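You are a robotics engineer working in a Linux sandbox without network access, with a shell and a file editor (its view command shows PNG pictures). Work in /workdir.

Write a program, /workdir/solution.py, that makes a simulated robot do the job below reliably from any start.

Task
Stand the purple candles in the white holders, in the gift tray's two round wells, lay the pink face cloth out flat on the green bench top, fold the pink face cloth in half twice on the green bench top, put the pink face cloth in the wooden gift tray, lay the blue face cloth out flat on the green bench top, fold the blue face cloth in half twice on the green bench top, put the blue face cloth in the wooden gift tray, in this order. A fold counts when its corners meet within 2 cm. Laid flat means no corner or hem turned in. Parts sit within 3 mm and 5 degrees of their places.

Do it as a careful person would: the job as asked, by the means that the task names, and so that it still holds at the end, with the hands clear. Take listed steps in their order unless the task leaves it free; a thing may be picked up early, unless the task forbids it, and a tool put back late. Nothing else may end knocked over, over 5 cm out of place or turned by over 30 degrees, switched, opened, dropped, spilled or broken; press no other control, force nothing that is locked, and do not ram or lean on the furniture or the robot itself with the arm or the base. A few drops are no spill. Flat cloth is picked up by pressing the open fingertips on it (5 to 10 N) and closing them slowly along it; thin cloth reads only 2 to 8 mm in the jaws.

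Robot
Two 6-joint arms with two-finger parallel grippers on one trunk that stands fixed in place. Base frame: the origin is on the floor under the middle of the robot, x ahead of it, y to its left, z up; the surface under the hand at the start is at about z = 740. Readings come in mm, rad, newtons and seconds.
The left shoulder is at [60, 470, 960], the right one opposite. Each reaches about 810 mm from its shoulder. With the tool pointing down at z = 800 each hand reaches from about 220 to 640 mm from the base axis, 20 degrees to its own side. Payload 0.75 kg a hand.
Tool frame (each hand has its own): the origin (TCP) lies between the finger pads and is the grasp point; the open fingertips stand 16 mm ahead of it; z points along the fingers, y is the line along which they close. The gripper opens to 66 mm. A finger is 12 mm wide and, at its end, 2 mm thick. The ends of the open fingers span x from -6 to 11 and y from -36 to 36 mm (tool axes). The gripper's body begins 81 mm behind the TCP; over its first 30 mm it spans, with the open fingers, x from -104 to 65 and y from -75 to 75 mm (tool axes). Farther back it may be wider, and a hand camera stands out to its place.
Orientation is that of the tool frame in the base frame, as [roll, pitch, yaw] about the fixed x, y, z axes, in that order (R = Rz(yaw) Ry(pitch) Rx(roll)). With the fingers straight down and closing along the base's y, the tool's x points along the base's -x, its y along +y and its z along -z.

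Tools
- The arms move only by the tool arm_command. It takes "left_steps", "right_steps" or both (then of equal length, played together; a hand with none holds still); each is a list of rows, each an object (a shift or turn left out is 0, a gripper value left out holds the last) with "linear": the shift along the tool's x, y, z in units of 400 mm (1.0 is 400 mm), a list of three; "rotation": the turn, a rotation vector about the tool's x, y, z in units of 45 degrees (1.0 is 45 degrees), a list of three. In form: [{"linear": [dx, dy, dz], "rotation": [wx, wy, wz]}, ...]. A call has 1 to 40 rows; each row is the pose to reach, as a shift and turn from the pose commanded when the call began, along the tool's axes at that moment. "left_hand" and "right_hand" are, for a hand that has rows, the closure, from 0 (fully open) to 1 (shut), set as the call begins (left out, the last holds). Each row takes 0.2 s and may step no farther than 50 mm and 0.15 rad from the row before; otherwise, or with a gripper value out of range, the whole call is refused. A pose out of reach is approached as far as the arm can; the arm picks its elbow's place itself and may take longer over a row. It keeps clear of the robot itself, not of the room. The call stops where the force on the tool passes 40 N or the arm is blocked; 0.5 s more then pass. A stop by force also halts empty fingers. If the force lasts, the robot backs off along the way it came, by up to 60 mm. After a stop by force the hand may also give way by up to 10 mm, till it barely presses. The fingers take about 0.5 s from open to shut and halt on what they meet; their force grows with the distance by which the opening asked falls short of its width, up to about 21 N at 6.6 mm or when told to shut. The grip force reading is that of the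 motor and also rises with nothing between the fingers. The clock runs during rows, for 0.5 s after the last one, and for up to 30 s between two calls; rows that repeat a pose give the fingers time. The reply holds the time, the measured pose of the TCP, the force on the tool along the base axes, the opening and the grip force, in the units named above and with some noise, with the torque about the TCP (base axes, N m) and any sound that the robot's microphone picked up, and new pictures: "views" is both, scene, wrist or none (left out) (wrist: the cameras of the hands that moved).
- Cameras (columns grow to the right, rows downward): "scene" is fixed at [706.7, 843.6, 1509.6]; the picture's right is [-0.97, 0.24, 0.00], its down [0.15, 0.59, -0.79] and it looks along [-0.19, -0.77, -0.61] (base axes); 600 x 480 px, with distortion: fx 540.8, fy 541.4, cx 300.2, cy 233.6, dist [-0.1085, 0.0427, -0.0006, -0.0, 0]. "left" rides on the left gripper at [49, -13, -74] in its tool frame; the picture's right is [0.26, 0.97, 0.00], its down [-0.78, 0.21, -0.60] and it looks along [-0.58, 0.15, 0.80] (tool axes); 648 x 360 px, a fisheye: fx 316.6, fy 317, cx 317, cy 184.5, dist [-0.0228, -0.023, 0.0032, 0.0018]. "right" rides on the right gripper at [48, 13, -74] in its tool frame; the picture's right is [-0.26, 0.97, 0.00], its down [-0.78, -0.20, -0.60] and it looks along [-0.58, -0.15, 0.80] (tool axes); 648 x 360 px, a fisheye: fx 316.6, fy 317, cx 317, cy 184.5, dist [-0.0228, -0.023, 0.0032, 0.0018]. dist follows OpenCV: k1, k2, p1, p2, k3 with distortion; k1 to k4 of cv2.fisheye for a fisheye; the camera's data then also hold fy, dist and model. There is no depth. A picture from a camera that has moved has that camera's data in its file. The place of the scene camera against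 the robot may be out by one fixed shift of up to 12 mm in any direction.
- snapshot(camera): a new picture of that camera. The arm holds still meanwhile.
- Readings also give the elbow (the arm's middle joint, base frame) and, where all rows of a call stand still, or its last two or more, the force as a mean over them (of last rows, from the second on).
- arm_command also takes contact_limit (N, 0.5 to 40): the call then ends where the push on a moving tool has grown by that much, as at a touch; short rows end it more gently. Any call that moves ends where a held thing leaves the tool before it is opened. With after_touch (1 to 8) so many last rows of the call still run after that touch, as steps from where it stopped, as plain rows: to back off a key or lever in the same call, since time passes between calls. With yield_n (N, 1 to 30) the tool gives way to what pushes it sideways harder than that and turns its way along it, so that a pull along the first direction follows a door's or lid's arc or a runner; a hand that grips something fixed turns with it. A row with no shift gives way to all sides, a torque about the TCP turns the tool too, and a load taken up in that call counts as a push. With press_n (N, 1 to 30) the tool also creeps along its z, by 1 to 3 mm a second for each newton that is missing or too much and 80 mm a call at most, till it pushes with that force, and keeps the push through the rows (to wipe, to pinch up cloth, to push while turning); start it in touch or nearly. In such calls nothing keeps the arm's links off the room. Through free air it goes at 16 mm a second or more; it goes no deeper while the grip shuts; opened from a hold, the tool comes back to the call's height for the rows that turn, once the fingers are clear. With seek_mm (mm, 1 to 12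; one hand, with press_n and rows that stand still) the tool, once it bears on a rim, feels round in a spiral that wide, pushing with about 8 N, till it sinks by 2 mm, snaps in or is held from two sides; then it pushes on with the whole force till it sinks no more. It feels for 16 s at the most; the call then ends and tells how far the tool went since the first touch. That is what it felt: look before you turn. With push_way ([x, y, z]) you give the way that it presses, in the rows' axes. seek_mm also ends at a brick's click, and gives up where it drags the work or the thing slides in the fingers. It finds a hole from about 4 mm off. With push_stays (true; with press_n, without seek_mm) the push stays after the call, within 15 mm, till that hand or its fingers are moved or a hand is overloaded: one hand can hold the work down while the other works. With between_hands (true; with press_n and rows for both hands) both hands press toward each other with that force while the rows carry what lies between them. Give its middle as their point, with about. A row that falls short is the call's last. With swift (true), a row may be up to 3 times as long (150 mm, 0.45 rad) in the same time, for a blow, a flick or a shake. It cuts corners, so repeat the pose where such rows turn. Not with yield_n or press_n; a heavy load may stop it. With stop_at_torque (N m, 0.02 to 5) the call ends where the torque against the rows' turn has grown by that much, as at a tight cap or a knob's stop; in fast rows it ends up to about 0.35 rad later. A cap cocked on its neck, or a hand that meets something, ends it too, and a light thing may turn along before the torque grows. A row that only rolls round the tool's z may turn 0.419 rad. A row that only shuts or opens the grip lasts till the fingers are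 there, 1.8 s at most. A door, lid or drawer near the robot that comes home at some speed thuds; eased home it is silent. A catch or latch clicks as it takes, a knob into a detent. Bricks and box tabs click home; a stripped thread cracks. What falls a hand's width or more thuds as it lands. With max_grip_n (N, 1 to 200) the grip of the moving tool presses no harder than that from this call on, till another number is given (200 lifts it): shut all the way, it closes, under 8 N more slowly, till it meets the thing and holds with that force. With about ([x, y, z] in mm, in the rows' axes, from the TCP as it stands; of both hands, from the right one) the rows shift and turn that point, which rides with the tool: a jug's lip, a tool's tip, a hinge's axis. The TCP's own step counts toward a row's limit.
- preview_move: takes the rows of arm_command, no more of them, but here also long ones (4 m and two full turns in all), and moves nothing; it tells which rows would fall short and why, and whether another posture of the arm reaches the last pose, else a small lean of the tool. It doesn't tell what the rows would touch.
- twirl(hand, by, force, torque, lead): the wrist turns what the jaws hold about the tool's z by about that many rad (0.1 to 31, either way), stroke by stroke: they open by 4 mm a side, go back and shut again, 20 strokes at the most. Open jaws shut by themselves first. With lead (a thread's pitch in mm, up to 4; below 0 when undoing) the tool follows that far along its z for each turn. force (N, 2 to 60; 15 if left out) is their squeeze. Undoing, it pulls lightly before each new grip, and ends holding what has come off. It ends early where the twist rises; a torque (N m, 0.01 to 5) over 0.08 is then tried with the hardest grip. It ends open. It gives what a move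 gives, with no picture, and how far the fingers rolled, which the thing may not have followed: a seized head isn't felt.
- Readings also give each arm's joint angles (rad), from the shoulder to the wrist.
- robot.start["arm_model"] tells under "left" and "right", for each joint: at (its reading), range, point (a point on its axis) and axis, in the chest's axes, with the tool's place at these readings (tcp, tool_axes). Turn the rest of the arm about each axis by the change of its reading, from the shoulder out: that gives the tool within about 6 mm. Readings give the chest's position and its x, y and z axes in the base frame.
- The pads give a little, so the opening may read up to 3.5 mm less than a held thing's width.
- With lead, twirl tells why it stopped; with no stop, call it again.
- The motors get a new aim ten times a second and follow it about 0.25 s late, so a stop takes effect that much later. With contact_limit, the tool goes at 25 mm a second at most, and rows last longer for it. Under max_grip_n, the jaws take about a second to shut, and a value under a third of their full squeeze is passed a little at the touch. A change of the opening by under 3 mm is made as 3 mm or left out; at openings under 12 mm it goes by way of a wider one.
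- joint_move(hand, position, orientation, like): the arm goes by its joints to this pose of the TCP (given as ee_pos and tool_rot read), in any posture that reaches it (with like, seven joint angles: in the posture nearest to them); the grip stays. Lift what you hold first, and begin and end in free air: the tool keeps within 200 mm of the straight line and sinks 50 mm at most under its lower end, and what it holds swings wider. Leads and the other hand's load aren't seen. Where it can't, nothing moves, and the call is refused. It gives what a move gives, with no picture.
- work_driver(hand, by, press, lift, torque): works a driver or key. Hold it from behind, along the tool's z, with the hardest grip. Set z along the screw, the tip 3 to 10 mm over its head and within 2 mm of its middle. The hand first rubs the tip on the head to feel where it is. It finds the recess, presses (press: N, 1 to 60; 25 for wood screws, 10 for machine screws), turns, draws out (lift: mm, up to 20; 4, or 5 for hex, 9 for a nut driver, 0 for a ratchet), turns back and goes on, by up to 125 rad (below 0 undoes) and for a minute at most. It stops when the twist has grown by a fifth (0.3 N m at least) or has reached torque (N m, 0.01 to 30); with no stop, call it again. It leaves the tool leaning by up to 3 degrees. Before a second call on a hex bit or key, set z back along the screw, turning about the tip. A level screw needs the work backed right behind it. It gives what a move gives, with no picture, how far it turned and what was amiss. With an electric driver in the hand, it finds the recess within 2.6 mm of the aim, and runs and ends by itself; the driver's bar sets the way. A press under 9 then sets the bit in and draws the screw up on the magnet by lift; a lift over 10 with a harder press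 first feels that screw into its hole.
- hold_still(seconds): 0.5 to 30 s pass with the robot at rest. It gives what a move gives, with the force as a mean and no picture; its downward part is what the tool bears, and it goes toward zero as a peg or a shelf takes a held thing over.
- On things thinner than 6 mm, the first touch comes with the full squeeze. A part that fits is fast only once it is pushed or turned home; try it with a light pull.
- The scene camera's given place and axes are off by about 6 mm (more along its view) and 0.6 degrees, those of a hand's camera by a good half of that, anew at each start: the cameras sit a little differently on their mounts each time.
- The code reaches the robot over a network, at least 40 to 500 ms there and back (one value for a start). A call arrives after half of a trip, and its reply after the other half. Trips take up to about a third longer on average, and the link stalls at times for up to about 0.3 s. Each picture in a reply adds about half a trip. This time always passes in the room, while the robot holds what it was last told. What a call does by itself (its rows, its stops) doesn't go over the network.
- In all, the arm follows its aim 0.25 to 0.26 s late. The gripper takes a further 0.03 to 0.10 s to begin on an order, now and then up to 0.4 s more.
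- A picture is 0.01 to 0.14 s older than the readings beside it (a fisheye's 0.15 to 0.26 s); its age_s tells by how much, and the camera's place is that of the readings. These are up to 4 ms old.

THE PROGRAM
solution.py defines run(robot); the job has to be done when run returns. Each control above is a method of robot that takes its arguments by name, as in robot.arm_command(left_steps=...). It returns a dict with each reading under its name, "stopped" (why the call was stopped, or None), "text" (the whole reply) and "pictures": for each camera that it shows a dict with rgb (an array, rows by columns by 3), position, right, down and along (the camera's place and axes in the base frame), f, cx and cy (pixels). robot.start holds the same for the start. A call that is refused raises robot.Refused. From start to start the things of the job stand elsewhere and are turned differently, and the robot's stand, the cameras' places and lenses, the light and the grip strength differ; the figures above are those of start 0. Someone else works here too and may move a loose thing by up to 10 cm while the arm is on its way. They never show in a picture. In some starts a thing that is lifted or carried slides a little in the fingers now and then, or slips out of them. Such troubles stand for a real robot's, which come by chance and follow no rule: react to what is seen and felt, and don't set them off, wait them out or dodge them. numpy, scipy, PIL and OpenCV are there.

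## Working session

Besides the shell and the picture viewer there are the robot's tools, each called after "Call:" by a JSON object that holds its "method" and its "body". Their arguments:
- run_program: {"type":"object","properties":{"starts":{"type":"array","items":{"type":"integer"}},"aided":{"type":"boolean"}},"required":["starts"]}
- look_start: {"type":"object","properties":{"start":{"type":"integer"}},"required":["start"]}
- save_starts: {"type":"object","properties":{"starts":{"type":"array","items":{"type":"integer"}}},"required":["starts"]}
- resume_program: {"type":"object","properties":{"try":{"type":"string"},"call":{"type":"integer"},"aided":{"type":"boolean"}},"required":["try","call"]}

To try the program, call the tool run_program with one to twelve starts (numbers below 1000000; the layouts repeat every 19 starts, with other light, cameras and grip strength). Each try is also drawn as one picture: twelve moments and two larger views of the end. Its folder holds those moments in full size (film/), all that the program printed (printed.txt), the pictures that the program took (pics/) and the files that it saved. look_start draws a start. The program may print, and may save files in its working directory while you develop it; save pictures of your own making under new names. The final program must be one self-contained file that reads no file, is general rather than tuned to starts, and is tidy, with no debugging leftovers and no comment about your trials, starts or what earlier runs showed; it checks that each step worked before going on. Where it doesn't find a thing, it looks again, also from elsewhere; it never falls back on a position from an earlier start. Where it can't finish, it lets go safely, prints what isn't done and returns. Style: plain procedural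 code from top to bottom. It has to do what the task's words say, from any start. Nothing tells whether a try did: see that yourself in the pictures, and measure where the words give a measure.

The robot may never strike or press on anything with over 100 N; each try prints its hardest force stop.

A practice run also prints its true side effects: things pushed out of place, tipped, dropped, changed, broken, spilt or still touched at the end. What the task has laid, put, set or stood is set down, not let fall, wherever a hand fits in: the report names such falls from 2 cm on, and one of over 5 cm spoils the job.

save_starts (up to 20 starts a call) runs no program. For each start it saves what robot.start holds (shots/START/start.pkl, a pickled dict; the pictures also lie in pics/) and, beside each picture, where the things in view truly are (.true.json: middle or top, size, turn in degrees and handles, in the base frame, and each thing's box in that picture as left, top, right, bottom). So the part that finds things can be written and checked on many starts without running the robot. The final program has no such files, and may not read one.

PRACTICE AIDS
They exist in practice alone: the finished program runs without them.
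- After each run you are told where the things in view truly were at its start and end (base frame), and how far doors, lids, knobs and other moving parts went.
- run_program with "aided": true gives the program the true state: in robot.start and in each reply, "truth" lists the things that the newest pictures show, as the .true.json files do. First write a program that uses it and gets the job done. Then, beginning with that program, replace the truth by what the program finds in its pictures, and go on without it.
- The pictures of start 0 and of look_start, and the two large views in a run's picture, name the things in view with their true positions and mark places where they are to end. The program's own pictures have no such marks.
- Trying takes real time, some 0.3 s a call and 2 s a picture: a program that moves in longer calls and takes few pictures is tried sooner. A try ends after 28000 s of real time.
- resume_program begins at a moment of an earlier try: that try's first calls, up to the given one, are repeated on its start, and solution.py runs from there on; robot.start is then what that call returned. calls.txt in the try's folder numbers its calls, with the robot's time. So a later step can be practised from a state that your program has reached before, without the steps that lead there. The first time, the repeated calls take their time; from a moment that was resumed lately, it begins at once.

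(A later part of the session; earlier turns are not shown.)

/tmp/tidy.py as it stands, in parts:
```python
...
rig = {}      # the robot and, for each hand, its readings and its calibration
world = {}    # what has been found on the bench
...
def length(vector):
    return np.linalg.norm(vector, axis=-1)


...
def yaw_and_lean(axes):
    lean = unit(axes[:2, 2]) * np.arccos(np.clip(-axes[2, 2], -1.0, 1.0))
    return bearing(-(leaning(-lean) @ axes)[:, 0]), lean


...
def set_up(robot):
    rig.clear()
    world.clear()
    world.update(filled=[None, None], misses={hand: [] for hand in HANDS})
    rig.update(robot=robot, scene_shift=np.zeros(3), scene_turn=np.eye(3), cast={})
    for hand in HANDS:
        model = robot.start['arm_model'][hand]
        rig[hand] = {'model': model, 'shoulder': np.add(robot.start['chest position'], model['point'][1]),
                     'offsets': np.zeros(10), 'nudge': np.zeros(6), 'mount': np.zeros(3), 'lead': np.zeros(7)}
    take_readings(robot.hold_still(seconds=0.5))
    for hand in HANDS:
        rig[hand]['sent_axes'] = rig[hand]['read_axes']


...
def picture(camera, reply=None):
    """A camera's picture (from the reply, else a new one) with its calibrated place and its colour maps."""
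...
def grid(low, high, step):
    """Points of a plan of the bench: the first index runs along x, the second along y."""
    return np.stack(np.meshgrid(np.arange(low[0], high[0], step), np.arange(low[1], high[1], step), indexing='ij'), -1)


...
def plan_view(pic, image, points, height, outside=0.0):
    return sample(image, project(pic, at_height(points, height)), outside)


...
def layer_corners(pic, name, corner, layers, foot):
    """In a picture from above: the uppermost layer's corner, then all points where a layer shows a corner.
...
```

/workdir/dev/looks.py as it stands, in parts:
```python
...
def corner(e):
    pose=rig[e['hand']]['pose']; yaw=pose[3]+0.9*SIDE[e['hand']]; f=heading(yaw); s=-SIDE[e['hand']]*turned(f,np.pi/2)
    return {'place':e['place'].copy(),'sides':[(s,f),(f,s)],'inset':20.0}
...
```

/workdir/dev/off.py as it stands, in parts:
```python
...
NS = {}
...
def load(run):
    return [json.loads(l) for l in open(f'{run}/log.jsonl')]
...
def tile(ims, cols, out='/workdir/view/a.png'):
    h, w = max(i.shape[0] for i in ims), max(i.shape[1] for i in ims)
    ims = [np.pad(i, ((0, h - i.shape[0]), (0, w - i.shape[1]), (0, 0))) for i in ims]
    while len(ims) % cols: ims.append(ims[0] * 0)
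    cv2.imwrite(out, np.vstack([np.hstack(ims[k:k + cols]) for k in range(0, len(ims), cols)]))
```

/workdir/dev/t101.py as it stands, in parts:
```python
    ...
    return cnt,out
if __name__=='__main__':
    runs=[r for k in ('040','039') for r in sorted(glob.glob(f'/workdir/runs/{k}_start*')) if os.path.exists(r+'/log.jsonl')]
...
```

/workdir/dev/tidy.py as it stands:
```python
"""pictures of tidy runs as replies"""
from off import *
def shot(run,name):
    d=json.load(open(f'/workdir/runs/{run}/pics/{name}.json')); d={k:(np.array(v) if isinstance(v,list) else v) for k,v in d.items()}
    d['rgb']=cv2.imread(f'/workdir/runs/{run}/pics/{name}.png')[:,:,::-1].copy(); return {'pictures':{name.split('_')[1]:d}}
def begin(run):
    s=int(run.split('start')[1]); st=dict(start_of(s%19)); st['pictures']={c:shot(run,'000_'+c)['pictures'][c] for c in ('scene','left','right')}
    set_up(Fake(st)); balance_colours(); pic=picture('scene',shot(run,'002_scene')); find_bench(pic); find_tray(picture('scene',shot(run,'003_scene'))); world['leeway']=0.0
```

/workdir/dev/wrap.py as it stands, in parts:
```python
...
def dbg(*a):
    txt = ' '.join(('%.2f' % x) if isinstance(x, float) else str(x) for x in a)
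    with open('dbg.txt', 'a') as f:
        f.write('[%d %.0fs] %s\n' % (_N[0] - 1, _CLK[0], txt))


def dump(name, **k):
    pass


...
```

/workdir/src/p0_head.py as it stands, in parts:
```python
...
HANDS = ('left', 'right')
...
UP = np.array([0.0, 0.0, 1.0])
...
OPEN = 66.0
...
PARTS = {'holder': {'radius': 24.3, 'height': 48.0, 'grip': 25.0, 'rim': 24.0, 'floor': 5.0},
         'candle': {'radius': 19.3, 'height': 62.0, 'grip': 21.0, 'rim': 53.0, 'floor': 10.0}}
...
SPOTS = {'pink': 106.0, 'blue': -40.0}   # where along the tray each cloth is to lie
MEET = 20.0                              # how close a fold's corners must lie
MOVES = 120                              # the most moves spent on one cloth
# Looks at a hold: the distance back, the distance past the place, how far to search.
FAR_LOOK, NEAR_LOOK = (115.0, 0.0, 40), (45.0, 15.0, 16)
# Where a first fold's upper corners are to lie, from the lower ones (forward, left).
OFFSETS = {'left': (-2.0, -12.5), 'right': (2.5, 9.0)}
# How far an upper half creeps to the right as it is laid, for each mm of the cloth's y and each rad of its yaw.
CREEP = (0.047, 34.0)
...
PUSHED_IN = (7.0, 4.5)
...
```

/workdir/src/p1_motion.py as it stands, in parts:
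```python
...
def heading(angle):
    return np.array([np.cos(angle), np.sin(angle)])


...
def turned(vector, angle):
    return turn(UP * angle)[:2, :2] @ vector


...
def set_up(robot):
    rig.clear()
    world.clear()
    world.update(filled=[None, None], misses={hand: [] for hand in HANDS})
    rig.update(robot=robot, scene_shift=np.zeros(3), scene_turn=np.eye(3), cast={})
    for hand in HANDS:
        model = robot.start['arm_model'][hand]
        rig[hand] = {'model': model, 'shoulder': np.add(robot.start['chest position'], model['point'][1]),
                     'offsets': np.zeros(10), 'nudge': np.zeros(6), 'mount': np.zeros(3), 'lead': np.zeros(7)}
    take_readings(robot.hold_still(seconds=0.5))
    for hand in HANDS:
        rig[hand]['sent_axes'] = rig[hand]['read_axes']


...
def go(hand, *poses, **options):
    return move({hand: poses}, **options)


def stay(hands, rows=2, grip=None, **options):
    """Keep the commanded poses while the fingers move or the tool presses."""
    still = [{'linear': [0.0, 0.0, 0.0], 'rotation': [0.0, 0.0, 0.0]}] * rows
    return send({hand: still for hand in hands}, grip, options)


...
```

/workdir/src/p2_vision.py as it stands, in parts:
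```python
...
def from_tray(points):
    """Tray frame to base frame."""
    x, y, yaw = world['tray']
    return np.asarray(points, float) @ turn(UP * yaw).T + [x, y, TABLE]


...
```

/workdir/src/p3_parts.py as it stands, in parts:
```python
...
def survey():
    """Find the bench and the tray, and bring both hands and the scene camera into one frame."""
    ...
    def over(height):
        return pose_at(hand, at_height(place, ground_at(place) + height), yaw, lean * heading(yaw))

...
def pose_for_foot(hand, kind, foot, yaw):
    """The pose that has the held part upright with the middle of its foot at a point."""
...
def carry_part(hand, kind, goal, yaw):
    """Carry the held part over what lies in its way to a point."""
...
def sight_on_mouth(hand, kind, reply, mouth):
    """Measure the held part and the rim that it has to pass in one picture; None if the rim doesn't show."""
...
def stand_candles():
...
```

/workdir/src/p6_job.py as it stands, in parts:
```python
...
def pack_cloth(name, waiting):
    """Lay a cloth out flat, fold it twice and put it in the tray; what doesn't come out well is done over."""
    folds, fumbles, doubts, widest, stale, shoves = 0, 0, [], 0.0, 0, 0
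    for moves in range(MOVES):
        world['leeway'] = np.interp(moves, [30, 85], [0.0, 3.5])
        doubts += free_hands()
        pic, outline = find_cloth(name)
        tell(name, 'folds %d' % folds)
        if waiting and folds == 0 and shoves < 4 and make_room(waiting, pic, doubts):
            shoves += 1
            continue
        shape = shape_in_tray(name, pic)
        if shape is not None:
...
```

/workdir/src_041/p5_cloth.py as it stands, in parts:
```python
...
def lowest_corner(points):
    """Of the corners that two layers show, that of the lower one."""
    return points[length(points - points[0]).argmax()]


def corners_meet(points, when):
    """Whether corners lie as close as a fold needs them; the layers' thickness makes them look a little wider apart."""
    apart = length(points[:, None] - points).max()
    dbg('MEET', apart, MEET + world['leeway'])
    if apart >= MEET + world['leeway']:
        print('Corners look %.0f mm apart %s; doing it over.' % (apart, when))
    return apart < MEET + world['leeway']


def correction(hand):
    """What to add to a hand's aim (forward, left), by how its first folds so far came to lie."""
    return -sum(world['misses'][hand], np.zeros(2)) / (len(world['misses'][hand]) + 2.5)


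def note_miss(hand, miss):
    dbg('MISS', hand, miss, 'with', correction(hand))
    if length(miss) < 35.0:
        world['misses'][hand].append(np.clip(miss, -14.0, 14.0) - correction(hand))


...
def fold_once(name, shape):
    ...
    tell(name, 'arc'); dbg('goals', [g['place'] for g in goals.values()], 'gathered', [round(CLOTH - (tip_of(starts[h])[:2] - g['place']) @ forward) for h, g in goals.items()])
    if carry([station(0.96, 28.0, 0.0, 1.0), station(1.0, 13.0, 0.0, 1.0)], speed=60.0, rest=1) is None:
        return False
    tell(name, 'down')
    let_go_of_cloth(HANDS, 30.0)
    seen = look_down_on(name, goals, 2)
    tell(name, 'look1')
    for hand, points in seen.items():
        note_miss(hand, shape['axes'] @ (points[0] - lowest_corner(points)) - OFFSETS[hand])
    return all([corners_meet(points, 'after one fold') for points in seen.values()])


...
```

```bash
cd /workdir/dev; cat > t103.py <<'EOF'
from tidy import *
from scipy.spatial.transform import Rotation
D_={}; NS['dump']=lambda n,**k: D_.update(k)
T={1000:([[537,-380,765],[542,-388,748],[538,-389,754],[539,-394,760]],[[400,-392,750],[398,-396,758],[396,-391,764],[400,-389,769]]),
1002:([[528,-346,759],[534,-356,751],[547,-347,748],[531,-341,772]],[[392,-360,753],[406,-360,769],[399,-346,769],[393,-357,748]]),
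1003:([[539,-346,761],[534,-349,751],[534,-338,748],[537,-338,768]],[[388,-359,753],[390,-355,748],[391,-344,767],[394,-359,759]]),
1004:([[533,-259,758],[539,-254,748],[531,-243,768],[539,-256,770]],[[384,-249,762],[389,-257,758],[399,-252,748],[384,-238,767]]),
1005:([[542,-341,769],[547,-346,748],[547,-348,755],[544,-351,759]],[[389,-362,753],[394,-363,762],[387,-347,768],[391,-359,748]]),
1006:([[544,-352,762],[545,-338,768],[555,-342,748],[540,-351,757]],[[407,-354,760],[398,-363,754],[395,-357,748],[404,-346,772]]),
1007:([[540,-347,767],[543,-347,761],[530,-351,761],[535,-359,759]],[[393,-353,755],[399,-345,748],[395,-336,772],[394,-349,768]]),
1008:([[546,-345,748],[539,-351,756],[544,-353,760],[545,-338,776]],[[402,-345,748],[390,-341,770],[396,-354,761],[395,-350,753]]),
1009:([[529,-243,762],[539,-253,756],[549,-248,752],[531,-242,753]],[[384,-240,769],[394,-250,748],[391,-256,755],[384,-251,767]]),
1010:([[545,-344,767],[550,-353,761],[544,-355,753],[542,-353,748]],[[395,-353,748],[399,-361,754],[393,-351,759],[395,-344,766]])}
sp=lambda p:length(p[:,None,:2]-p[:,:2]).max()
def hand_pic(run,name,hand='right'):
    rep=shot(run,name); d=rep['pictures'][hand]; s=1 if hand=='right' else -1
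    C=np.array([[-0.26*s,0.97,0],[-0.78,-0.2*s,-0.6],[-0.58,-0.15*s,0.8]]); u,_,v=np.linalg.svd(np.array([d['right'],d['down'],d['along']]).T@C); A=u@v
    p=d['position']-A@[48.5,13*s,-74]; yaw,lean=yaw_and_lean(A)
    rig[hand].update(axes=A,read_axes=A,read_at=p,pose=np.r_[p,yaw,lean],width=66.0); return picture(hand,rep)
def looks(run):
    out=[]
    for f in sorted(glob.glob(f'/workdir/runs/{run}/pics/*_right.json'),key=lambda f:int(os.path.basename(f).split('_')[0])):
        d=json.load(open(f)); out.append((os.path.basename(f)[:-5],np.array(d['position'])))
    return out
if __name__=='__main__':
  ims=[]
  for s,cs in T.items():
    run='041_start%d'%s; begin(run); world['filled']=['candle']*2; LK=looks(run)
    for name,c in zip(('pink','blue'),cs):
        c=np.array(c,float); m=c.mean(0)
        n=[n for n,p in LK if length(p[:2]-m[:2]-[-45,20])<50 and 895<p[2]<945 and int(n.split('_')[0])>100][-1]
        pic=hand_pic(run,n); cor={'place':m[:2].copy(),'sides':[(np.array([0,1.]),np.array([1.,0])),(np.array([1.,0]),np.array([0,1.]))],'inset':20.}
        C=layer_corners(pic,name,cor,4,5.0); print(s,name,n,'seen %.1f true %.1f'%(sp(C),sp(c)))
        pts=cor['place']+grid((-35,-35),(45,45),0.33); im=plan_view(pic,pic['rgb'],pts,27.)[:,:,::-1]; im=np.clip(255*(im/255.)**0.8,0,255).astype(np.uint8).copy()
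        px=lambda p:tuple(int(v) for v in ((p-cor['place']+35)/0.33)[::-1])
        for p in C[1:]: cv2.circle(im,px(p),1,(255,255,255),-1)
        cv2.circle(im,px(C[0]),3,(0,255,255),1); top=c[c[:,2].argmax()]
        for q in c: cv2.drawMarker(im,px(q[:2]-top[:2]+C[0]),(0,0,0) if q[2]==c[:,2].min() else (0,200,0),0,10,1)
        cv2.putText(im,'%d %.0f/%.0f'%(s,sp(C),sp(c)),(3,14),0,0.5,(255,255,255),1); ims.append(im)
  tile(ims,5)
EOF
time timeout 300 python3 t103.py
```

```text
Traceback (most recent call last):
  File "/workdir/dev/t103.py", line 31, in <module>
    n=[n for n,p in LK if length(p[:2]-m[:2]-[-45,20])<50 and 895<p[2]<945 and int(n.split('_')[0])>100][-1]
      ~~~~~~~~~~~~~~~~~~~~~~~~~~~~~~~~~~~~~~~~~~~~~~~~~~~~~~~~~~~~~~~~~~~~~~~~~~~~~~~~~~~~~~~~~~~~~~~~~~^^^^
IndexError: list index out of range

real	0m1.698s
user	0m1.654s
sys	0m0.126s
```

View /workdir/view/a.png

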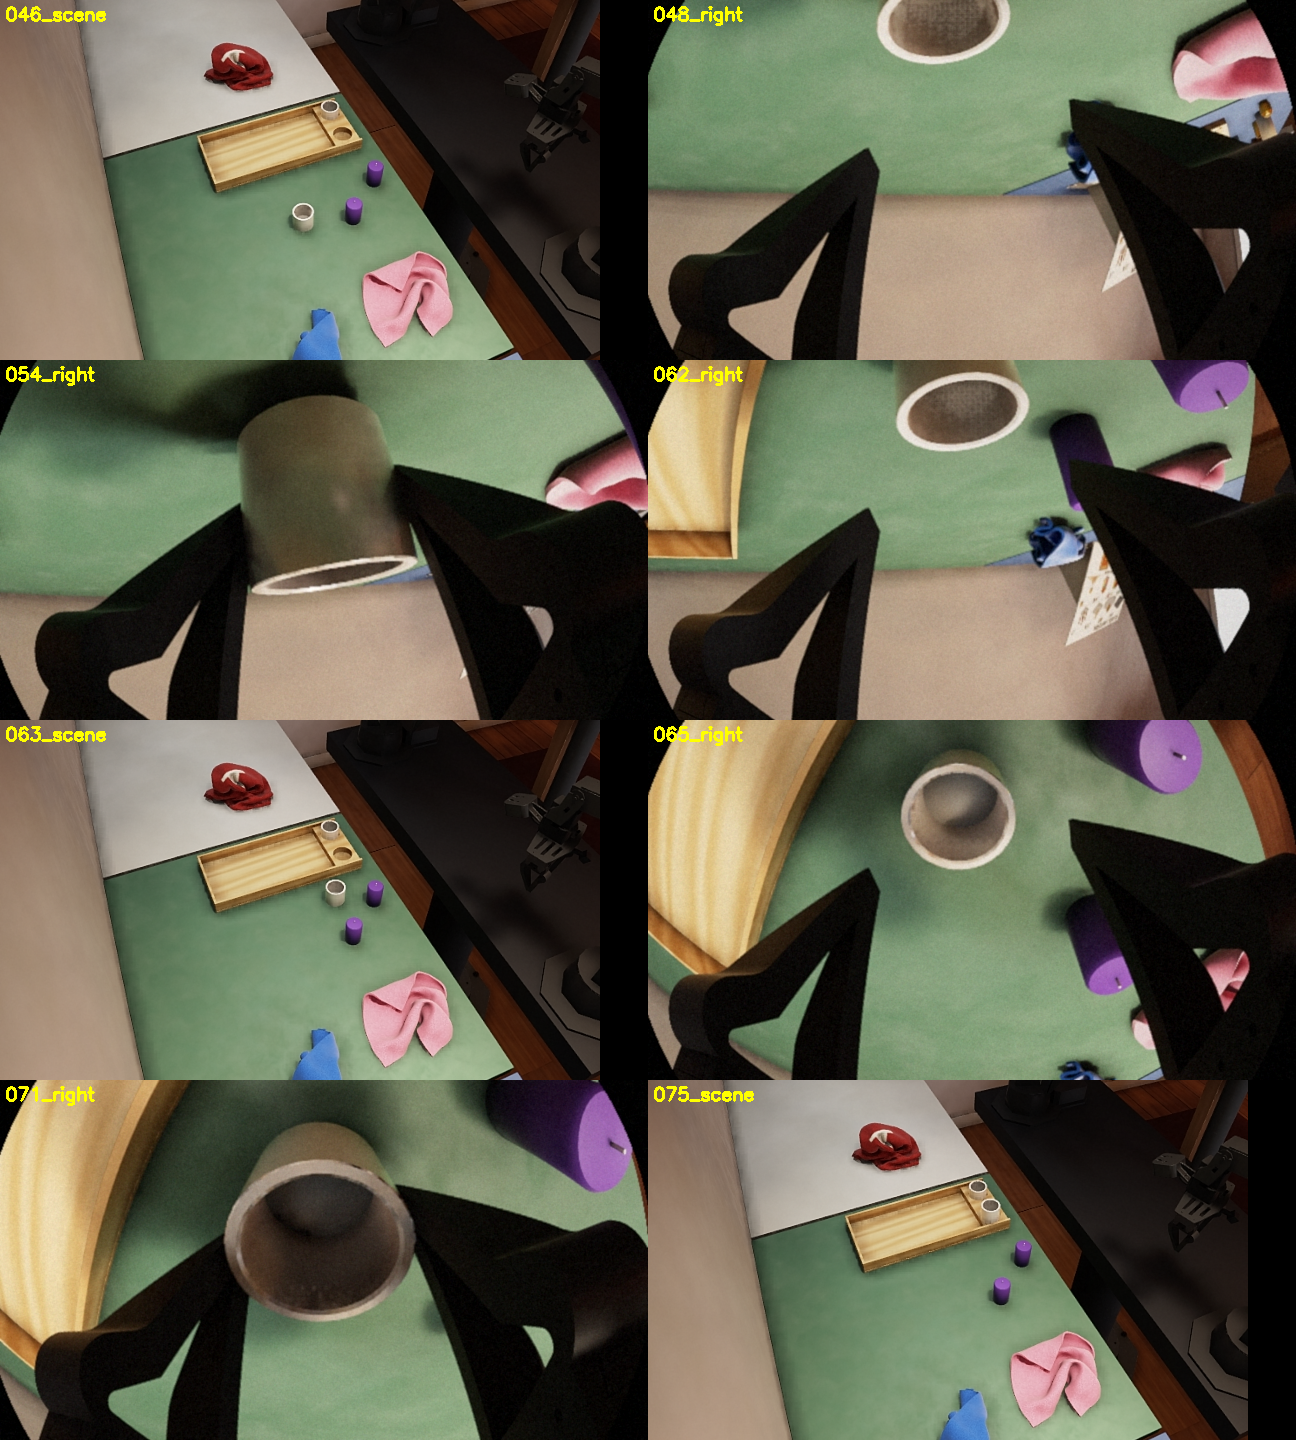

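```bash
cd /workdir/dev; python3 -c "
from t103 import *
for n,p in looks('041_start1000')[-22:]: print(n,p)
"; ls ../runs/041_start1009/pics | wc -l; ls ../runs/041_start1009/pics | sort -n | tail -4
```

```text
268_right [271.8  23.  942.2]
276_right [264.3  25.4 938.5]
279_right [266.1 -44.9 939. ]
280_right [270.7  -3.8 875.7]
281_right [313.5 -14.8 875.2]
294_right [ 528.  -412.7  947.4]
306_right [193.  -52.7 900.4]
307_right [233.6 -27.8 839.4]
327_right [262.9  17.  929.8]
328_right [275.4  55.  847.6]
338_right [ 523.7 -286.   942.8]
339_right [ 525.5 -246.6  865.1]
349_right [ 576.4 -260.7  928.8]
350_right [ 554.4 -206.   852. ]
355_right [ 390.5 -204.3  870.2]
359_right [ 326.  -181.3  933.1]
368_right [268.3  24.8 941.2]
375_right [274.2  22.1 941.2]
379_right [264.8 -44.2 939.4]
380_right [278.4  -3.5 876.5]
381_right [319.5 -10.4 874.6]
393_right [ 381.4 -411.4  941.8]
956
1111_right.json
1111_right.png
1112_scene.json
1112_scene.png
```

```bash
cd /workdir/dev; sed -i 's/length(p\[:2\]-m\[:2\]-\[-45,20\])<50 and 895<p\[2\]<945/length(p[:2]-m[:2]-[-13,-22])<35 and 925<p[2]<960/' t103.py; time timeout 300 python3 t103.py
```

```text
1000 pink 294_right seen 14.8 true 14.1
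1000 blue 393_right seen 7.6 true 7.3
1002 pink 486_right seen 18.8 true 19.0
1002 blue 702_right seen 17.0 true 15.7
1003 pink 297_right seen 13.6 true 11.4
1003 blue 384_right seen 16.1 true 15.3
1004 pink 355_right seen 19.5 true 16.1
1004 blue 533_right seen 20.1 true 20.5
1005 pink 244_right seen 10.9 true 10.2
1005 blue 467_right seen 15.8 true 17.5
1006 pink 369_right seen 14.2 true 17.5
1006 blue 562_right seen 20.0 true 18.0
1007 pink 295_right seen 16.0 true 14.4
1007 blue 962_right seen 20.0 true 17.1
1008 pink 243_right seen 16.1 true 15.0
1008 blue 323_right seen 15.5 true 14.3
1009 pink 384_right seen 11.4 true 20.6
1009 blue 1111_right seen 18.6 true 17.5
1010 pink 598_right seen 13.0 true 11.0
1010 blue 786_right seen 20.2 true 17.5
real	0m14.153s
user	0m13.378s
sys	0m0.299s
```

View /workdir/view/a.png

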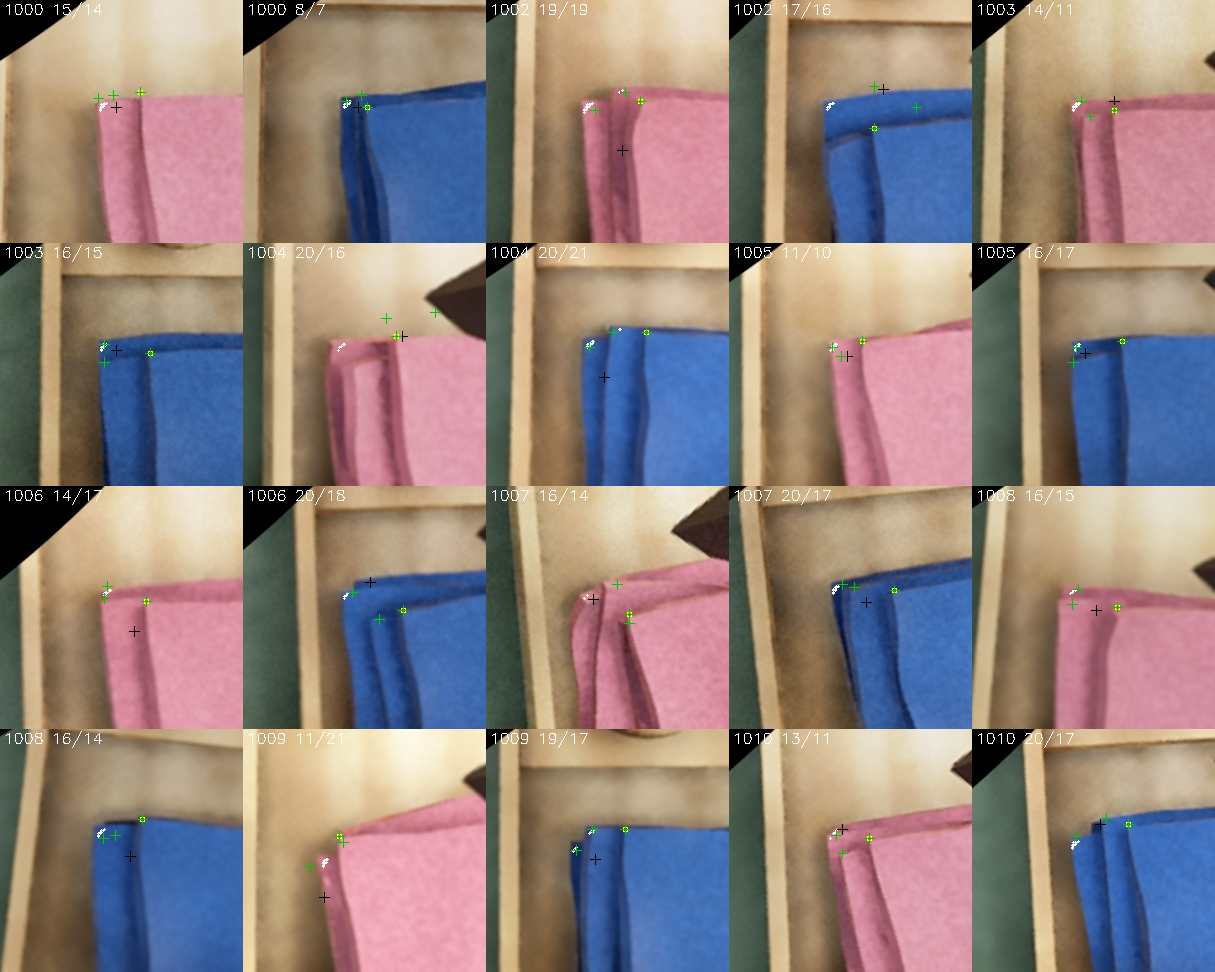

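```bash
cd /workdir/dev; cat > t104.py <<'EOF'
import glob,re
for run in sorted(glob.glob('/workdir/runs/040_start*')):
    D=[l.strip() for l in open(run+'/dbg.txt')]; last=None
    for k,l in enumerate(D):
        if 'TRUTH look2' in l:
            m=next(x for x in D[k:k+5] if 'MEET' in x); last=(re.search(r'spread (\d+)',l)[1],m.split()[-2])
        if 'TRUTH look3' in l:
            m=next(x for x in D[k:k+5] if 'MEET' in x); print(run[-3:],l.split()[4],'bench true/seen',*last,' tray true/seen',re.search(r'spread (\d+)',l)[1],m.split()[-2], ' '.join(l.split()[5:9]))
EOF
python3 t104.py
```

```text
307 pink bench true/seen 15 13.48  tray true/seen 17 17.07 538,-360,8 537,-358,18 546,-360,21 535,-346,29
307 blue bench true/seen 21 18.56  tray true/seen 27 28.90 391,-335,15 397,-341,8 402,-345,29 408,-356,9
307 blue bench true/seen 20 20.60  tray true/seen 16 18.38 403,-362,17 400,-348,28 399,-346,8 392,-352,16
308 pink bench true/seen 8 15.17  tray true/seen 12 12.50 536,-243,30 537,-247,8 538,-254,15 537,-255,21
308 blue bench true/seen 15 17.59  tray true/seen 24 24.60 405,-251,27 389,-233,12 395,-247,17 403,-252,20
308 blue bench true/seen 15 20.11  tray true/seen 19 20.08 398,-263,21 392,-259,19 404,-254,8 391,-245,32
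309 pink bench true/seen 14 14.21  tray true/seen 14 12.09 549,-362,24 543,-349,28 540,-360,9 548,-362,16
309 blue bench true/seen 24 19.73  tray true/seen 25 27.46 378,-346,15 394,-347,8 380,-336,26 395,-357,11
310 pink bench true/seen 11 12.02  tray true/seen 13 14.08 536,-346,15 540,-345,8 538,-341,27 538,-354,23
310 blue bench true/seen 15 17.61  tray true/seen 19 21.84 388,-335,32 390,-348,22 393,-354,14 401,-347,8
310 blue bench true/seen 10 20.01  tray true/seen 19 20.70 393,-343,9 388,-340,27 392,-346,21 403,-352,17
311 pink bench true/seen 20 19.91  tray true/seen 19 19.85 535,-346,17 540,-339,10 542,-341,27 548,-357,21
311 blue bench true/seen 14 17.10  tray true/seen 16 17.68 401,-343,8 398,-350,15 401,-352,26 392,-338,24
312 pink bench true/seen 11 13.24  tray true/seen 9 11.77 540,-246,8 540,-242,34 533,-247,21 537,-251,14
312 blue bench true/seen 15 18.43  tray true/seen 20 21.63 393,-240,11 407,-255,11 389,-247,18 395,-243,24
312 blue bench true/seen 8 15.51  tray true/seen 6 9.22 400,-255,8 400,-254,20 394,-252,23 400,-250,31
313 pink bench true/seen 9 10.77  tray true/seen 17 5.52 538,-246,30 536,-239,9 546,-253,12 538,-250,15
313 blue bench true/seen 9 11.57  tray true/seen 14 14.40 398,-247,8 403,-249,29 398,-252,21 398,-261,13
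314 pink bench true/seen 11 14.41  tray true/seen 13 13.93 543,-310,20 537,-306,17 540,-301,8 540,-297,26
314 blue bench true/seen 13 14.22  tray true/seen 16 16.53 402,-318,22 404,-302,30 402,-309,8 395,-310,14
315 pink bench true/seen 7 10.83  tray true/seen 12 12.85 548,-346,8 542,-340,28 541,-348,24 544,-352,18
315 blue bench true/seen 18 19.45  tray true/seen 14 16.62 391,-354,18 394,-349,8 398,-348,27 401,-362,16
316 pink bench true/seen 20 20.90  tray true/seen 21 19.45 542,-379,25 547,-374,8 541,-383,14 551,-395,21
316 blue bench true/seen 16 16.99  tray true/seen 15 17.73 394,-393,13 405,-403,23 400,-388,30 398,-391,8
317 pink bench true/seen 17 18.67  tray true/seen 17 19.61 545,-364,20 540,-347,28 550,-357,8 538,-360,11
318 pink bench true/seen 19 19.86  tray true/seen 20 20.40 550,-338,29 552,-352,18 536,-340,13 541,-336,8
318 pink bench true/seen 18 17.64  tray true/seen 18 21.52 551,-349,20 535,-340,19 545,-334,8 550,-339,33
```

```bash
cd /workdir/dev; cat > t105.py <<'EOF'
from t103 import *
import pickle
R=[]; ims=[]
for s in T:
    run='041_start%d'%s; begin(run); world['filled']=['candle']*2; LK=[(n,p) for n,p in looks(run) if int(n.split('_')[0])>100]
    m=np.mean(T[s][0],0); last=int([n for n,p in LK if length(p[:2]-m[:2]-[-13,-22])<35 and 925<p[2]<960][-1].split('_')[0])
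    for (a,p),(b,q) in zip(LK,LK[1:]):
        na,nb=int(a.split('_')[0]),int(b.split('_')[0])
        if not (925<p[2]<960 and 925<q[2]<960 and length(p-q)<50 and 6<=nb-na<=9 and p[0]<340): continue
        name='pink' if na<last else 'blue'
        pic=hand_pic(run,a); f=heading(rig['right']['pose'][3]-0.9); al=turned(f,np.pi/2)
        if f[0]<0.8: continue
        cor={'place':p[:2]+[10,16],'sides':[(al,f),(f,al)],'inset':38.}
        lo=layer_corners(pic,name,cor,2,0.0); pic=hand_pic(run,b); up=layer_corners(pic,name,cor,4,0.0)
        A=np.array([f,al]); o=lowest_corner(lo); lo,up=(lo-o)@A.T,(up-o)@A.T
        g=sp(np.vstack([lo,up,[PUSHED_IN]])); R.append((s,na,name,lo,up))
        print(s,na,name,'L1',lo[0].round(),'L3',up[0].round(),'far',lowest_corner(up).round(),'gate %.1f'%g)
        pts=o+grid((-35,-35),(45,45),0.5)@A; im=plan_view(pic,pic['rgb'],pts,22.)[:,:,::-1]; im=np.clip(255*(im/255.)**0.8,0,255).astype(np.uint8).copy()
        px=lambda p:tuple(int(v) for v in ((p+35)/0.5)[::-1])
        for z in up[1:]: cv2.circle(im,px(z),1,(255,255,255),-1)
        cv2.circle(im,px(up[0]),3,(0,255,255),1); cv2.drawMarker(im,px(np.zeros(2)),(0,0,0),0,8,1); cv2.drawMarker(im,px(lo[0]),(0,200,0),0,8,1)
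        cv2.putText(im,'%d:%d %.0f'%(s%100,na,g),(3,14),0,0.45,(255,255,255),1); ims.append(im)
pickle.dump(R,open('/tmp/f2.pkl','wb')); tile(ims,8)
EOF
time timeout 300 python3 t105.py
```

```text
1000 268 pink L1 [-1.  8.] L3 [-1. 15.] far [ 1. -1.] gate 15.6
1000 368 blue L1 [ 5. -1.] L3 [ 7. 10.] far [ 2. -1.] gate 13.5
1002 193 pink L1 [-1.  1.] L3 [-1. 17.] far [ 0. -1.] gate 18.0
1002 331 pink L1 [1. 9.] L3 [ 7. 11.] far [18. -9.] gate 31.7
1002 403 pink L1 [4. 2.] L3 [-3. 22.] far [ 2. -1.] gate 23.7
1002 462 pink L1 [-7.  3.] L3 [-2. 17.] far [-5.  1.] gate 17.2
1002 528 blue L1 [-8. 12.] L3 [ 3. 19.] far [ 0. -2.] gate 20.7
1002 598 blue L1 [-11.   8.] L3 [18.  5.] far [-9. -1.] gate 31.1
1002 678 blue L1 [-4.  3.] L3 [13. 14.] far [-1. -0.] gate 20.1
1004 330 pink L1 [4. 5.] L3 [-1. 17.] far [10. -1.] gate 21.1
1004 408 blue L1 [-12.   7.] L3 [-8. 19.] far [-1. -2.] gate 22.3
1004 509 blue L1 [3. 6.] L3 [-1. 15.] far [ 1. -1.] gate 16.6
1005 218 pink L1 [4. 1.] L3 [ 4. 10.] far [ 0. -2.] gate 12.5
1005 443 blue L1 [-3. 10.] L3 [-2. 17.] far [-0.  1.] gate 17.3
1006 344 pink L1 [-4.  6.] L3 [-2. 14.] far [-3. -2.] gate 16.6
1006 445 blue L1 [ 2. -1.] L3 [ 2. 19.] far [ 2. -3.] gate 21.5
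1006 538 blue L1 [3. 3.] L3 [13. 12.] far [ 0. -2.] gate 18.4
1007 204 pink L1 [ 4. -2.] L3 [16. 24.] far [-0. -0.] gate 29.9
1007 269 pink L1 [-2. 12.] L3 [ 8. 15.] far [-1. -0.] gate 17.9
1007 337 blue L1 [26.  1.] L3 [13. 10.] far [-1. -1.] gate 26.9
1007 464 blue L1 [12.  4.] L3 [ 4. 32.] far [ 2. -2.] gate 34.1
1007 703 blue L1 [16. 38.] L3 [-7. 30.] far [ 0. -1.] gate 42.3
1007 763 blue L1 [15. 12.] L3 [ 6. 29.] far [-1. -1.] gate 30.8
1007 855 blue L1 [24.  4.] L3 [ 1. 22.] far [-0. -1.] gate 29.5
1007 938 blue L1 [ 5. 19.] L3 [ 5. 19.] far [-0. -1.] gate 21.3
1008 217 pink L1 [1. 3.] L3 [10. 15.] far [ 7. -5.] gate 20.2
1008 298 blue L1 [3. 6.] L3 [ 3. 14.] far [ 8. -4.] gate 18.6
1009 359 pink L1 [11. -1.] L3 [-2.  2.] far [ 6. -7.] gate 13.5
1009 549 blue L1 [ 1. 10.] L3 [10. 23.] far [-0. -1.] gate 25.7
1009 610 blue L1 [ 5. -0.] L3 [ 0. 27.] far [ 3. -1.] gate 29.7
1010 253 pink L1 [-7. 11.] L3 [-7. 22.] far [-0.  0.] gate 23.0
1010 336 pink L1 [-1.  3.] L3 [ 1. 19.] far [-2.  0.] gate 19.6
1010 396 pink L1 [1. 7.] L3 [ 6. 14.] far [ 0. -2.] gate 17.2
1010 574 pink L1 [5. 2.] L3 [10. 10.] far [ 1. -2.] gate 14.9
1010 651 blue L1 [2. 7.] L3 [17. 28.] far [-1.  0.] gate 33.1
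1010 762 blue L1 [ 6. -2.] L3 [8. 7.] far [ 2. -2.] gate 12.1
real	0m23.494s
user	0m23.314s
sys	0m0.310s
```

```bash
cd /workdir; diff <(sed -n '/^def fold_again/,/^def put_in_tray/p' src_040/p5_cloth.py) <(sed -n '/^def fold_again/,/^def put_in_tray/p' src/p5_cloth.py); cd dev; cat > t106.py <<'EOF'
import pickle, numpy as np
np.set_printoptions(precision=1,suppress=True,linewidth=160)
from looks import collect
E=pickle.load(open('/tmp/looks040.pkl','rb')); X=[]; prev={}
for e in E:
    if e['tag']=='before': prev[e['run']]=e['c']
    if e['tag']=='look2':
        b=prev[e['run']]; al=(b[3]-b[0])[:2]; al/=np.linalg.norm(al); A=np.array([[al[1],-al[0]],al]); c=(e['c'][:,:2]-e['c'][0,:2])@A.T; X.append(c[1:].ravel())
X=np.array(X); ok=np.abs(X).max(1)<45; print(len(X),ok.sum()); X=X[ok]
print('L1 L2 L3 median',np.median(X,0),'sd',X.std(0)); print(np.sort(X[:,5]).round()); print(np.sort(X[:,5]-X[:,3]).round())
R=pickle.load(open('/tmp/f2.pkl','rb')); Y=np.array([np.r_[lo[0],up[0]] for *_,lo,up in R]); print('041 L1 L3 median',np.median(Y,0),Y.std(0))
EOF
python3 t106.py
```

```text
13c13
<     nearest = next((y for y in np.arange(0.0, 200.0, 5.0) if in_reach(hand, page([x, y], 25.0, 0.5, axis)[hand])), 200.0)
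---
>     nearest = next((y for y in range(0, 200, 5) if in_reach(hand, page([x, y], 25.0, 0.5, axis)[hand])), 200.0)
15,16c15
<     reply = carry([{hand: shifted(rig[hand]['pose'], UP * 14.0)}, page(start, 20.0, -0.45, axis)], speed=120.0, rest=1, views='scene')
<     if reply is None:
---
>     if not carry([{hand: shifted(rig[hand]['pose'], UP * 14.0)}, page(start, 20.0, -0.45, axis)], speed=120.0, rest=1):
18,24c17,26
<     start, forward = tip_of(rig[hand]['pose'])[:2], turned(axis, -np.pi / 2)
<     corner = {'place': start - span * axis - inset * forward, 'sides': [(axis, forward), (forward, axis)], 'inset': inset}
<     sight_hold(picture('scene', reply), name, corner, 60, 0.3)
<     tell(name, 'dragged')
<     dbg('tail', corner['place'], 'W', rig[hand]['width'], 'tip', tip_of(rig[hand]['pose']))
<     watch = {'right': dict(corner)}
<     lower = look_down_on(name, watch, 2)['right']
---
>     start = tip_of(rig[hand]['pose'])[:2]
> 
>     def tail_at(place):
>         along = turned(unit(start - place), np.arcsin(min(1.0, inset / length(start - place))))
>         forward = turned(along, -np.pi / 2)
>         return {'place': place, 'sides': [(along, forward), (forward, along)], 'inset': inset}
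> 
>     watched = tail_at(start - span * axis - (inset + 19.0) * turned(axis, -np.pi / 2))
>     dbg('tail', watched['place'], 'W', rig[hand]['width'], 'tip', tip_of(rig[hand]['pose']))
>     lower = look_down_on(name, {'right': watched}, 2)['right']
26a29,30
>     watched, corner = tail_at(watched['place']), tail_at(watched['place'])
>     along, forward = corner['sides'][0]
29,31c33
<         line = start - corner['place']
<         along = turned(unit(line), np.arcsin(inset / length(line)))
<         end = corner['place'] + (inset + 11.0) * forward + 29.5 * axis
---
>         end = corner['place'] + (inset + 4.5) * forward + 38.5 * along
39c41
<     sight_hold(picture(hand, reply), name, corner, 22, 0.2, 0.55)
---
>     sight_hold(picture(hand, reply), name, corner, 18, 0.2, 0.55)
47c49
<     upper = look_down_on(name, watch, 4)['right']
---
>     upper = look_down_on(name, {'right': watched}, 4)['right']
49c51,52
<     return corners_meet(np.vstack([lower, upper, lowest_corner(lower) + PUSHED_IN @ np.array([forward, axis])]))
---
>     pushed_in = lowest_corner(lower) + PUSHED_IN @ np.array([forward, along])
>     return corners_meet(np.vstack([lower, upper, pushed_in]), 'after two folds')
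54 50
L1 L2 L3 median [-0.36  3.05  8.12 -6.74  7.79  3.79] sd [5.43 3.71 7.19 7.   6.38 6.54]
[-6. -4. -4. -4. -4. -3. -2. -1. -0.  0.  1.  1.  1.  2.  2.  2.  2.  2.  3.  3.  3.  3.  4.  4.  4.  4.  4.  5.  5.  5.  6.  6.  6.  6.  7.  7.  8.  8.  9.
 10. 10. 11. 11. 11. 13. 14. 17. 19. 23. 24.]
[ 1.  1.  2.  2.  2.  4.  4.  5.  6.  8.  9.  9. 10. 10. 10. 10. 11. 11. 11. 11. 11. 11. 12. 12. 13. 13. 13. 13. 14. 14. 14. 14. 14. 14. 15. 15. 15. 15. 15.
 15. 15. 16. 16. 17. 17. 19. 19. 20. 21. 22.]
041 L1 L3 median [ 2.75  4.5   3.34 16.85] [8.12 7.19 6.77 6.94]
```

```bash
cd /workdir/dev; cat > t107.py <<'EOF'
import pickle, numpy as np
np.set_printoptions(precision=0,suppress=True,linewidth=160)
E=pickle.load(open('/tmp/looks040.pkl','rb')); X=[]; prev={}; two={}
for e in E:
    if e['tag']=='before': prev[e['run']]=e['c']
    if e['tag']=='look2':
        b=prev[e['run']]; al=(b[3]-b[0])[:2]; al/=np.linalg.norm(al); A=np.array([[al[1],-al[0]],al]); two[e['run']]=(e['c'][:,:2]-e['c'][3,:2])@A.T
    if e['tag']=='look3':
        c=e['c'][:,:2]-e['c'][3,:2]; d=(c-two[e['run']])[:3].ravel(); X.append(d); print(e['run'][-3:],'bench',two[e['run']][:3].ravel(),'move',d)
X=np.array(X); print(np.median(X,0),X.mean(0),X.std(0))
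EOF
python3 t107.py
```

```text
307 bench [ -4.  -9.  -2.  -1.  10. -11.] move [  7.  -5.   4. -11.   1.  -3.]
307 bench [-15.  -2. -18.   2.  -4. -14.] move [10.  6.  7.  8. 10.  3.]
307 bench [ -9.  -4. -11.   1.   2. -15.] move [ 8.  6.  3. -5.  1.  1.]
308 bench [-6. -2. -2. -2. -3. -9.] move [ 7. -2.  4. -9.  4. -3.]
308 bench [-14.   6. -14.   2.  -6.  -2.] move [-2. 12.  4.  2.  4.  1.]
308 bench [ -3. -11.  -7.  -7.   3. -15.] move [16.  2.  8. -7.  4. -3.]
309 bench [ -7. -10.   3.  -5.   5. -13.] move [ 4. -1.  2. -8.  1.  0.]
309 bench [  5. -17.  -6.  -9.  12. -21.] move [ 9.  6.  4. -1.  3.  0.]
310 bench [ -3.  -7.  -4.  -2.  -3. -11.] move [ 5.  3.  2. -3.  3. -2.]
310 bench [  3. -14.   1. -12.   0. -15.] move [10.  2.  4. -7.  2.  2.]
310 bench [ 4. -6.  9. -4.  1. -4.] move [ 1.  3.  6. -8.  3. -2.]
311 bench [ -9.  -3.  -9.  -0.   5. -15.] move [ 7.  5.  2. -5.  1. -1.]
311 bench [ -3.  -6.   3.  -5.   9. -12.] move [12.  1.  3. -7.  0. -2.]
312 bench [-11.  -1. -11.  -0. -11.  -1.] move [11. -3.  8. -9.  4. -4.]
312 bench [-3. -4.  5. -8. -9. -2.] move [ 1.  7.  7. -4.  3. -2.]
312 bench [-7. -4. -3. -3. -8. -1.] move [ 7. -1.  3. -1.  2. -1.]
313 bench [-6. -5.  3. -7. -2. -5.] move [ 4. 12.  5. -0.  2.  1.]
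313 bench [-9.  0. -8. -4. -8. -2.] move [ 4.  2.  3. -8.  3. -1.]
314 bench [ -5.  -3.  -5.  -3.   2. -11.] move [ 5. -1.  2. -6.  1. -2.]
314 bench [ -6.  -7.  -9.  -5.  -4. -13.] move [ 4.  0.  0. -3.  2. -3.]
315 bench [-5. -3. -5. -1. -5. -6.] move [ 11.  -3.   7. -11.   4.  -2.]
315 bench [-12.  -2. -11.   1.   1. -12.] move [ 8.  1.  4. -7.  2. -2.]
316 bench [  2. -11.  -6.  -6.   7. -19.] move [ 3. 16.  5.  2.  2.  3.]
316 bench [ -8.  -6.  -9.  -2.   2. -15.] move [ 6.  3.  3. -3.  3. -0.]
317 bench [  3. -11.  -7.  -5.   3. -17.] move [ 7.  1.  5. -8.  2. -0.]
318 bench [-16.  -4. -16.  -2.  -0. -14.] move [ 7.  6.  2. -0.  2.  0.]
318 bench [-15.  -2. -18.  -1.  -5. -11.] move [10.  7.  3. -0.  6.  1.]
[ 7.  2.  4. -5.  2. -1.] [ 7.  3.  4. -4.  3. -1.] [4. 5. 2. 4. 2. 2.]
```

```bash
cd /workdir; python3 - <<'EOF'
def sub(f, a, b):
    s=open(f).read(); assert s.count(a)==1,(f,a,s.count(a)); open(f,'w').write(s.replace(a,b))
f='src/p0_head.py'
sub(f,"""MEET = 20.0                              # how close a fold's corners must lie
""","")
sub(f,"""# Where a first fold's upper corners are to lie, from the lower ones (forward, left).
OFFSETS = {'left': (-2.0, -12.5), 'right': (2.5, 9.0)}
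""","""# How close a fold's corners must look.
MEET = {'after one fold': 20.0, 'after two folds': 19.3, 'in the tray': 18.5}
# Where the uppermost corner is to lie, from the lowest (forward, left): by hand in the first fold, and in the second.
OFFSETS = {'left': (-2.0, -12.5), 'right': (2.5, 9.0), 'second': (5.0, 8.5)}
""")
sub('src/p1_motion.py',"misses={hand: [] for hand in HANDS}","misses={corner: [] for corner in OFFSETS}")
f='src/p5_cloth.py'
sub(f,"""    apart = length(points[:, None] - points).max()
    dbg('MEET', apart, MEET + world['leeway'])
    if apart >= MEET + world['leeway']:
        print('Corners look %.0f mm apart %s; doing it over.' % (apart, when))
    return apart < MEET + world['leeway']


def correction(hand):
    \"\"\"What to add to a hand's aim (forward, left), by how its first folds so far came to lie.\"\"\"
    return -sum(world['misses'][hand], np.zeros(2)) / (len(world['misses'][hand]) + 2.5)


def note_miss(hand, miss):
    dbg('MISS', hand, miss, 'with', correction(hand))
    if length(miss) < 35.0:
        world['misses'][hand].append(np.clip(miss, -14.0, 14.0) - correction(hand))
""","""    apart, limit = length(points[:, None] - points).max(), MEET[when] + world['leeway']
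    dbg('MEET', apart, limit)
    print('Corners look %.0f mm apart %s%s.' % (apart, when, '' if apart < limit else '; doing it over'))
    return apart < limit


def correction(corner):
    \"\"\"What to add to the aim for a corner (forward, left), by how it came to lie in the folds so far.\"\"\"
    return -sum(world['misses'][corner], np.zeros(2)) / (len(world['misses'][corner]) + 2.5)


def note_miss(corner, offset):
    miss = offset - OFFSETS[corner]
    dbg('MISS', corner, miss, 'with', correction(corner))
    if length(miss) < 35.0:
        world['misses'][corner].append(np.clip(miss, -14.0, 14.0) - correction(corner))
""")
sub(f,"note_miss(hand, shape['axes'] @ (points[0] - lowest_corner(points)) - OFFSETS[hand])","note_miss(hand, shape['axes'] @ (points[0] - lowest_corner(points)))")
sub(f,"""    along, forward = corner['sides'][0]

    def station(share, height, roll, twist=0.0, back=0.0):
        end = corner['place'] + (inset + 4.5) * forward + 38.5 * along
""","""    forward, along = axes = np.array(corner['sides'][1])

    def station(share, height, roll, twist=0.0, back=0.0):
        end = corner['place'] + (correction('second') + [inset + 6.0, 32.0]) @ axes
""")
sub(f,"""    pushed_in = lowest_corner(lower) + PUSHED_IN @ np.array([forward, along])
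    return corners_meet(np.vstack([lower, upper, pushed_in]), 'after two folds')
""","""    note_miss('second', axes @ (upper[0] - lowest_corner(lower)))
    return corners_meet(np.vstack([lower, upper, lowest_corner(lower) + PUSHED_IN @ axes]), 'after two folds')
""")
sub('src/p6_job.py',"[30, 85], [0.0, 3.5]","[30, 85], [0.0, 4.0]")
EOF
cat > dev/x6.py <<'EOF'


_seat = seat_part
_plan = {}


def seat_part(hand, kind, well):
    index = int(well[1] > 0)
    case = _plan.pop((kind, index), None)
    if case is None:
        return _seat(hand, kind, well)
    yaw, part = world['tray'][2], PARTS[kind]
    local = {'block': [well[0] + 8.0, well[1] + (15.0 if index else 24.0), 24.0], 'floor': [-85.0, well[1] * 0.8, 5.0],
             'in': [*well, part['rim']], 'rim': [well[0] + 5.0, well[1] + 6.0, part['rim']]}[case]
    goal = from_tray(local)
    dbg('SLIP', kind, index, case)
    if not carry_part(hand, kind, goal + UP * 22.0, yaw):
        return False
    if case == 'in':
        reply = go(hand, pose_for_foot(hand, kind, goal + UP * 12.0, yaw), speed=80.0, rest=2, views='wrist')
        seen = sight_on_mouth(hand, kind, reply, goal)
        goal = goal if seen is None else seen
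    go(hand, pose_for_foot(hand, kind, goal + UP * 7.0, yaw), speed=80.0, rest=2)
    stay([hand], 3, grip=OPEN)
    return False


def run(robot):
    set_up(robot)
    k = int(np.asarray(robot.start['pictures']['scene']['rgb']).sum()) % 12
    _plan[('holder', k % 2)] = ['block', 'block', 'in', 'floor', 'rim', 'in'][k % 6]
    _plan[('candle', k // 2 % 2)] = ['floor', 'in', 'rim'][k % 3]
    print(_plan)
    try:
        survey()
        stand_candles()
        print('candles done')
    except GiveUp as problem:
        print('gave up', problem)
EOF
./build.sh /dev/null; (cd dev; python3 mock.py | grep -v -E "lean|Corners"); sed -i 's/> 7600/> 1000/' dev/wrap.py; ./build.sh dev/x6.py
```

```text
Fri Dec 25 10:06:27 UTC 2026
-34 [True, np.True_, True, np.True_] [302.  37.] 30 43 43
-2 [True, np.True_, True, np.True_] [302.  37.] 31 43 43
61 [True, np.True_, True, np.True_] [302.  37.] 30 42 42
101 [True, np.True_, True, np.True_] [302.  37.] 31 42 42
4 9 15 20 26 26 
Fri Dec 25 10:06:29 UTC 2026
```

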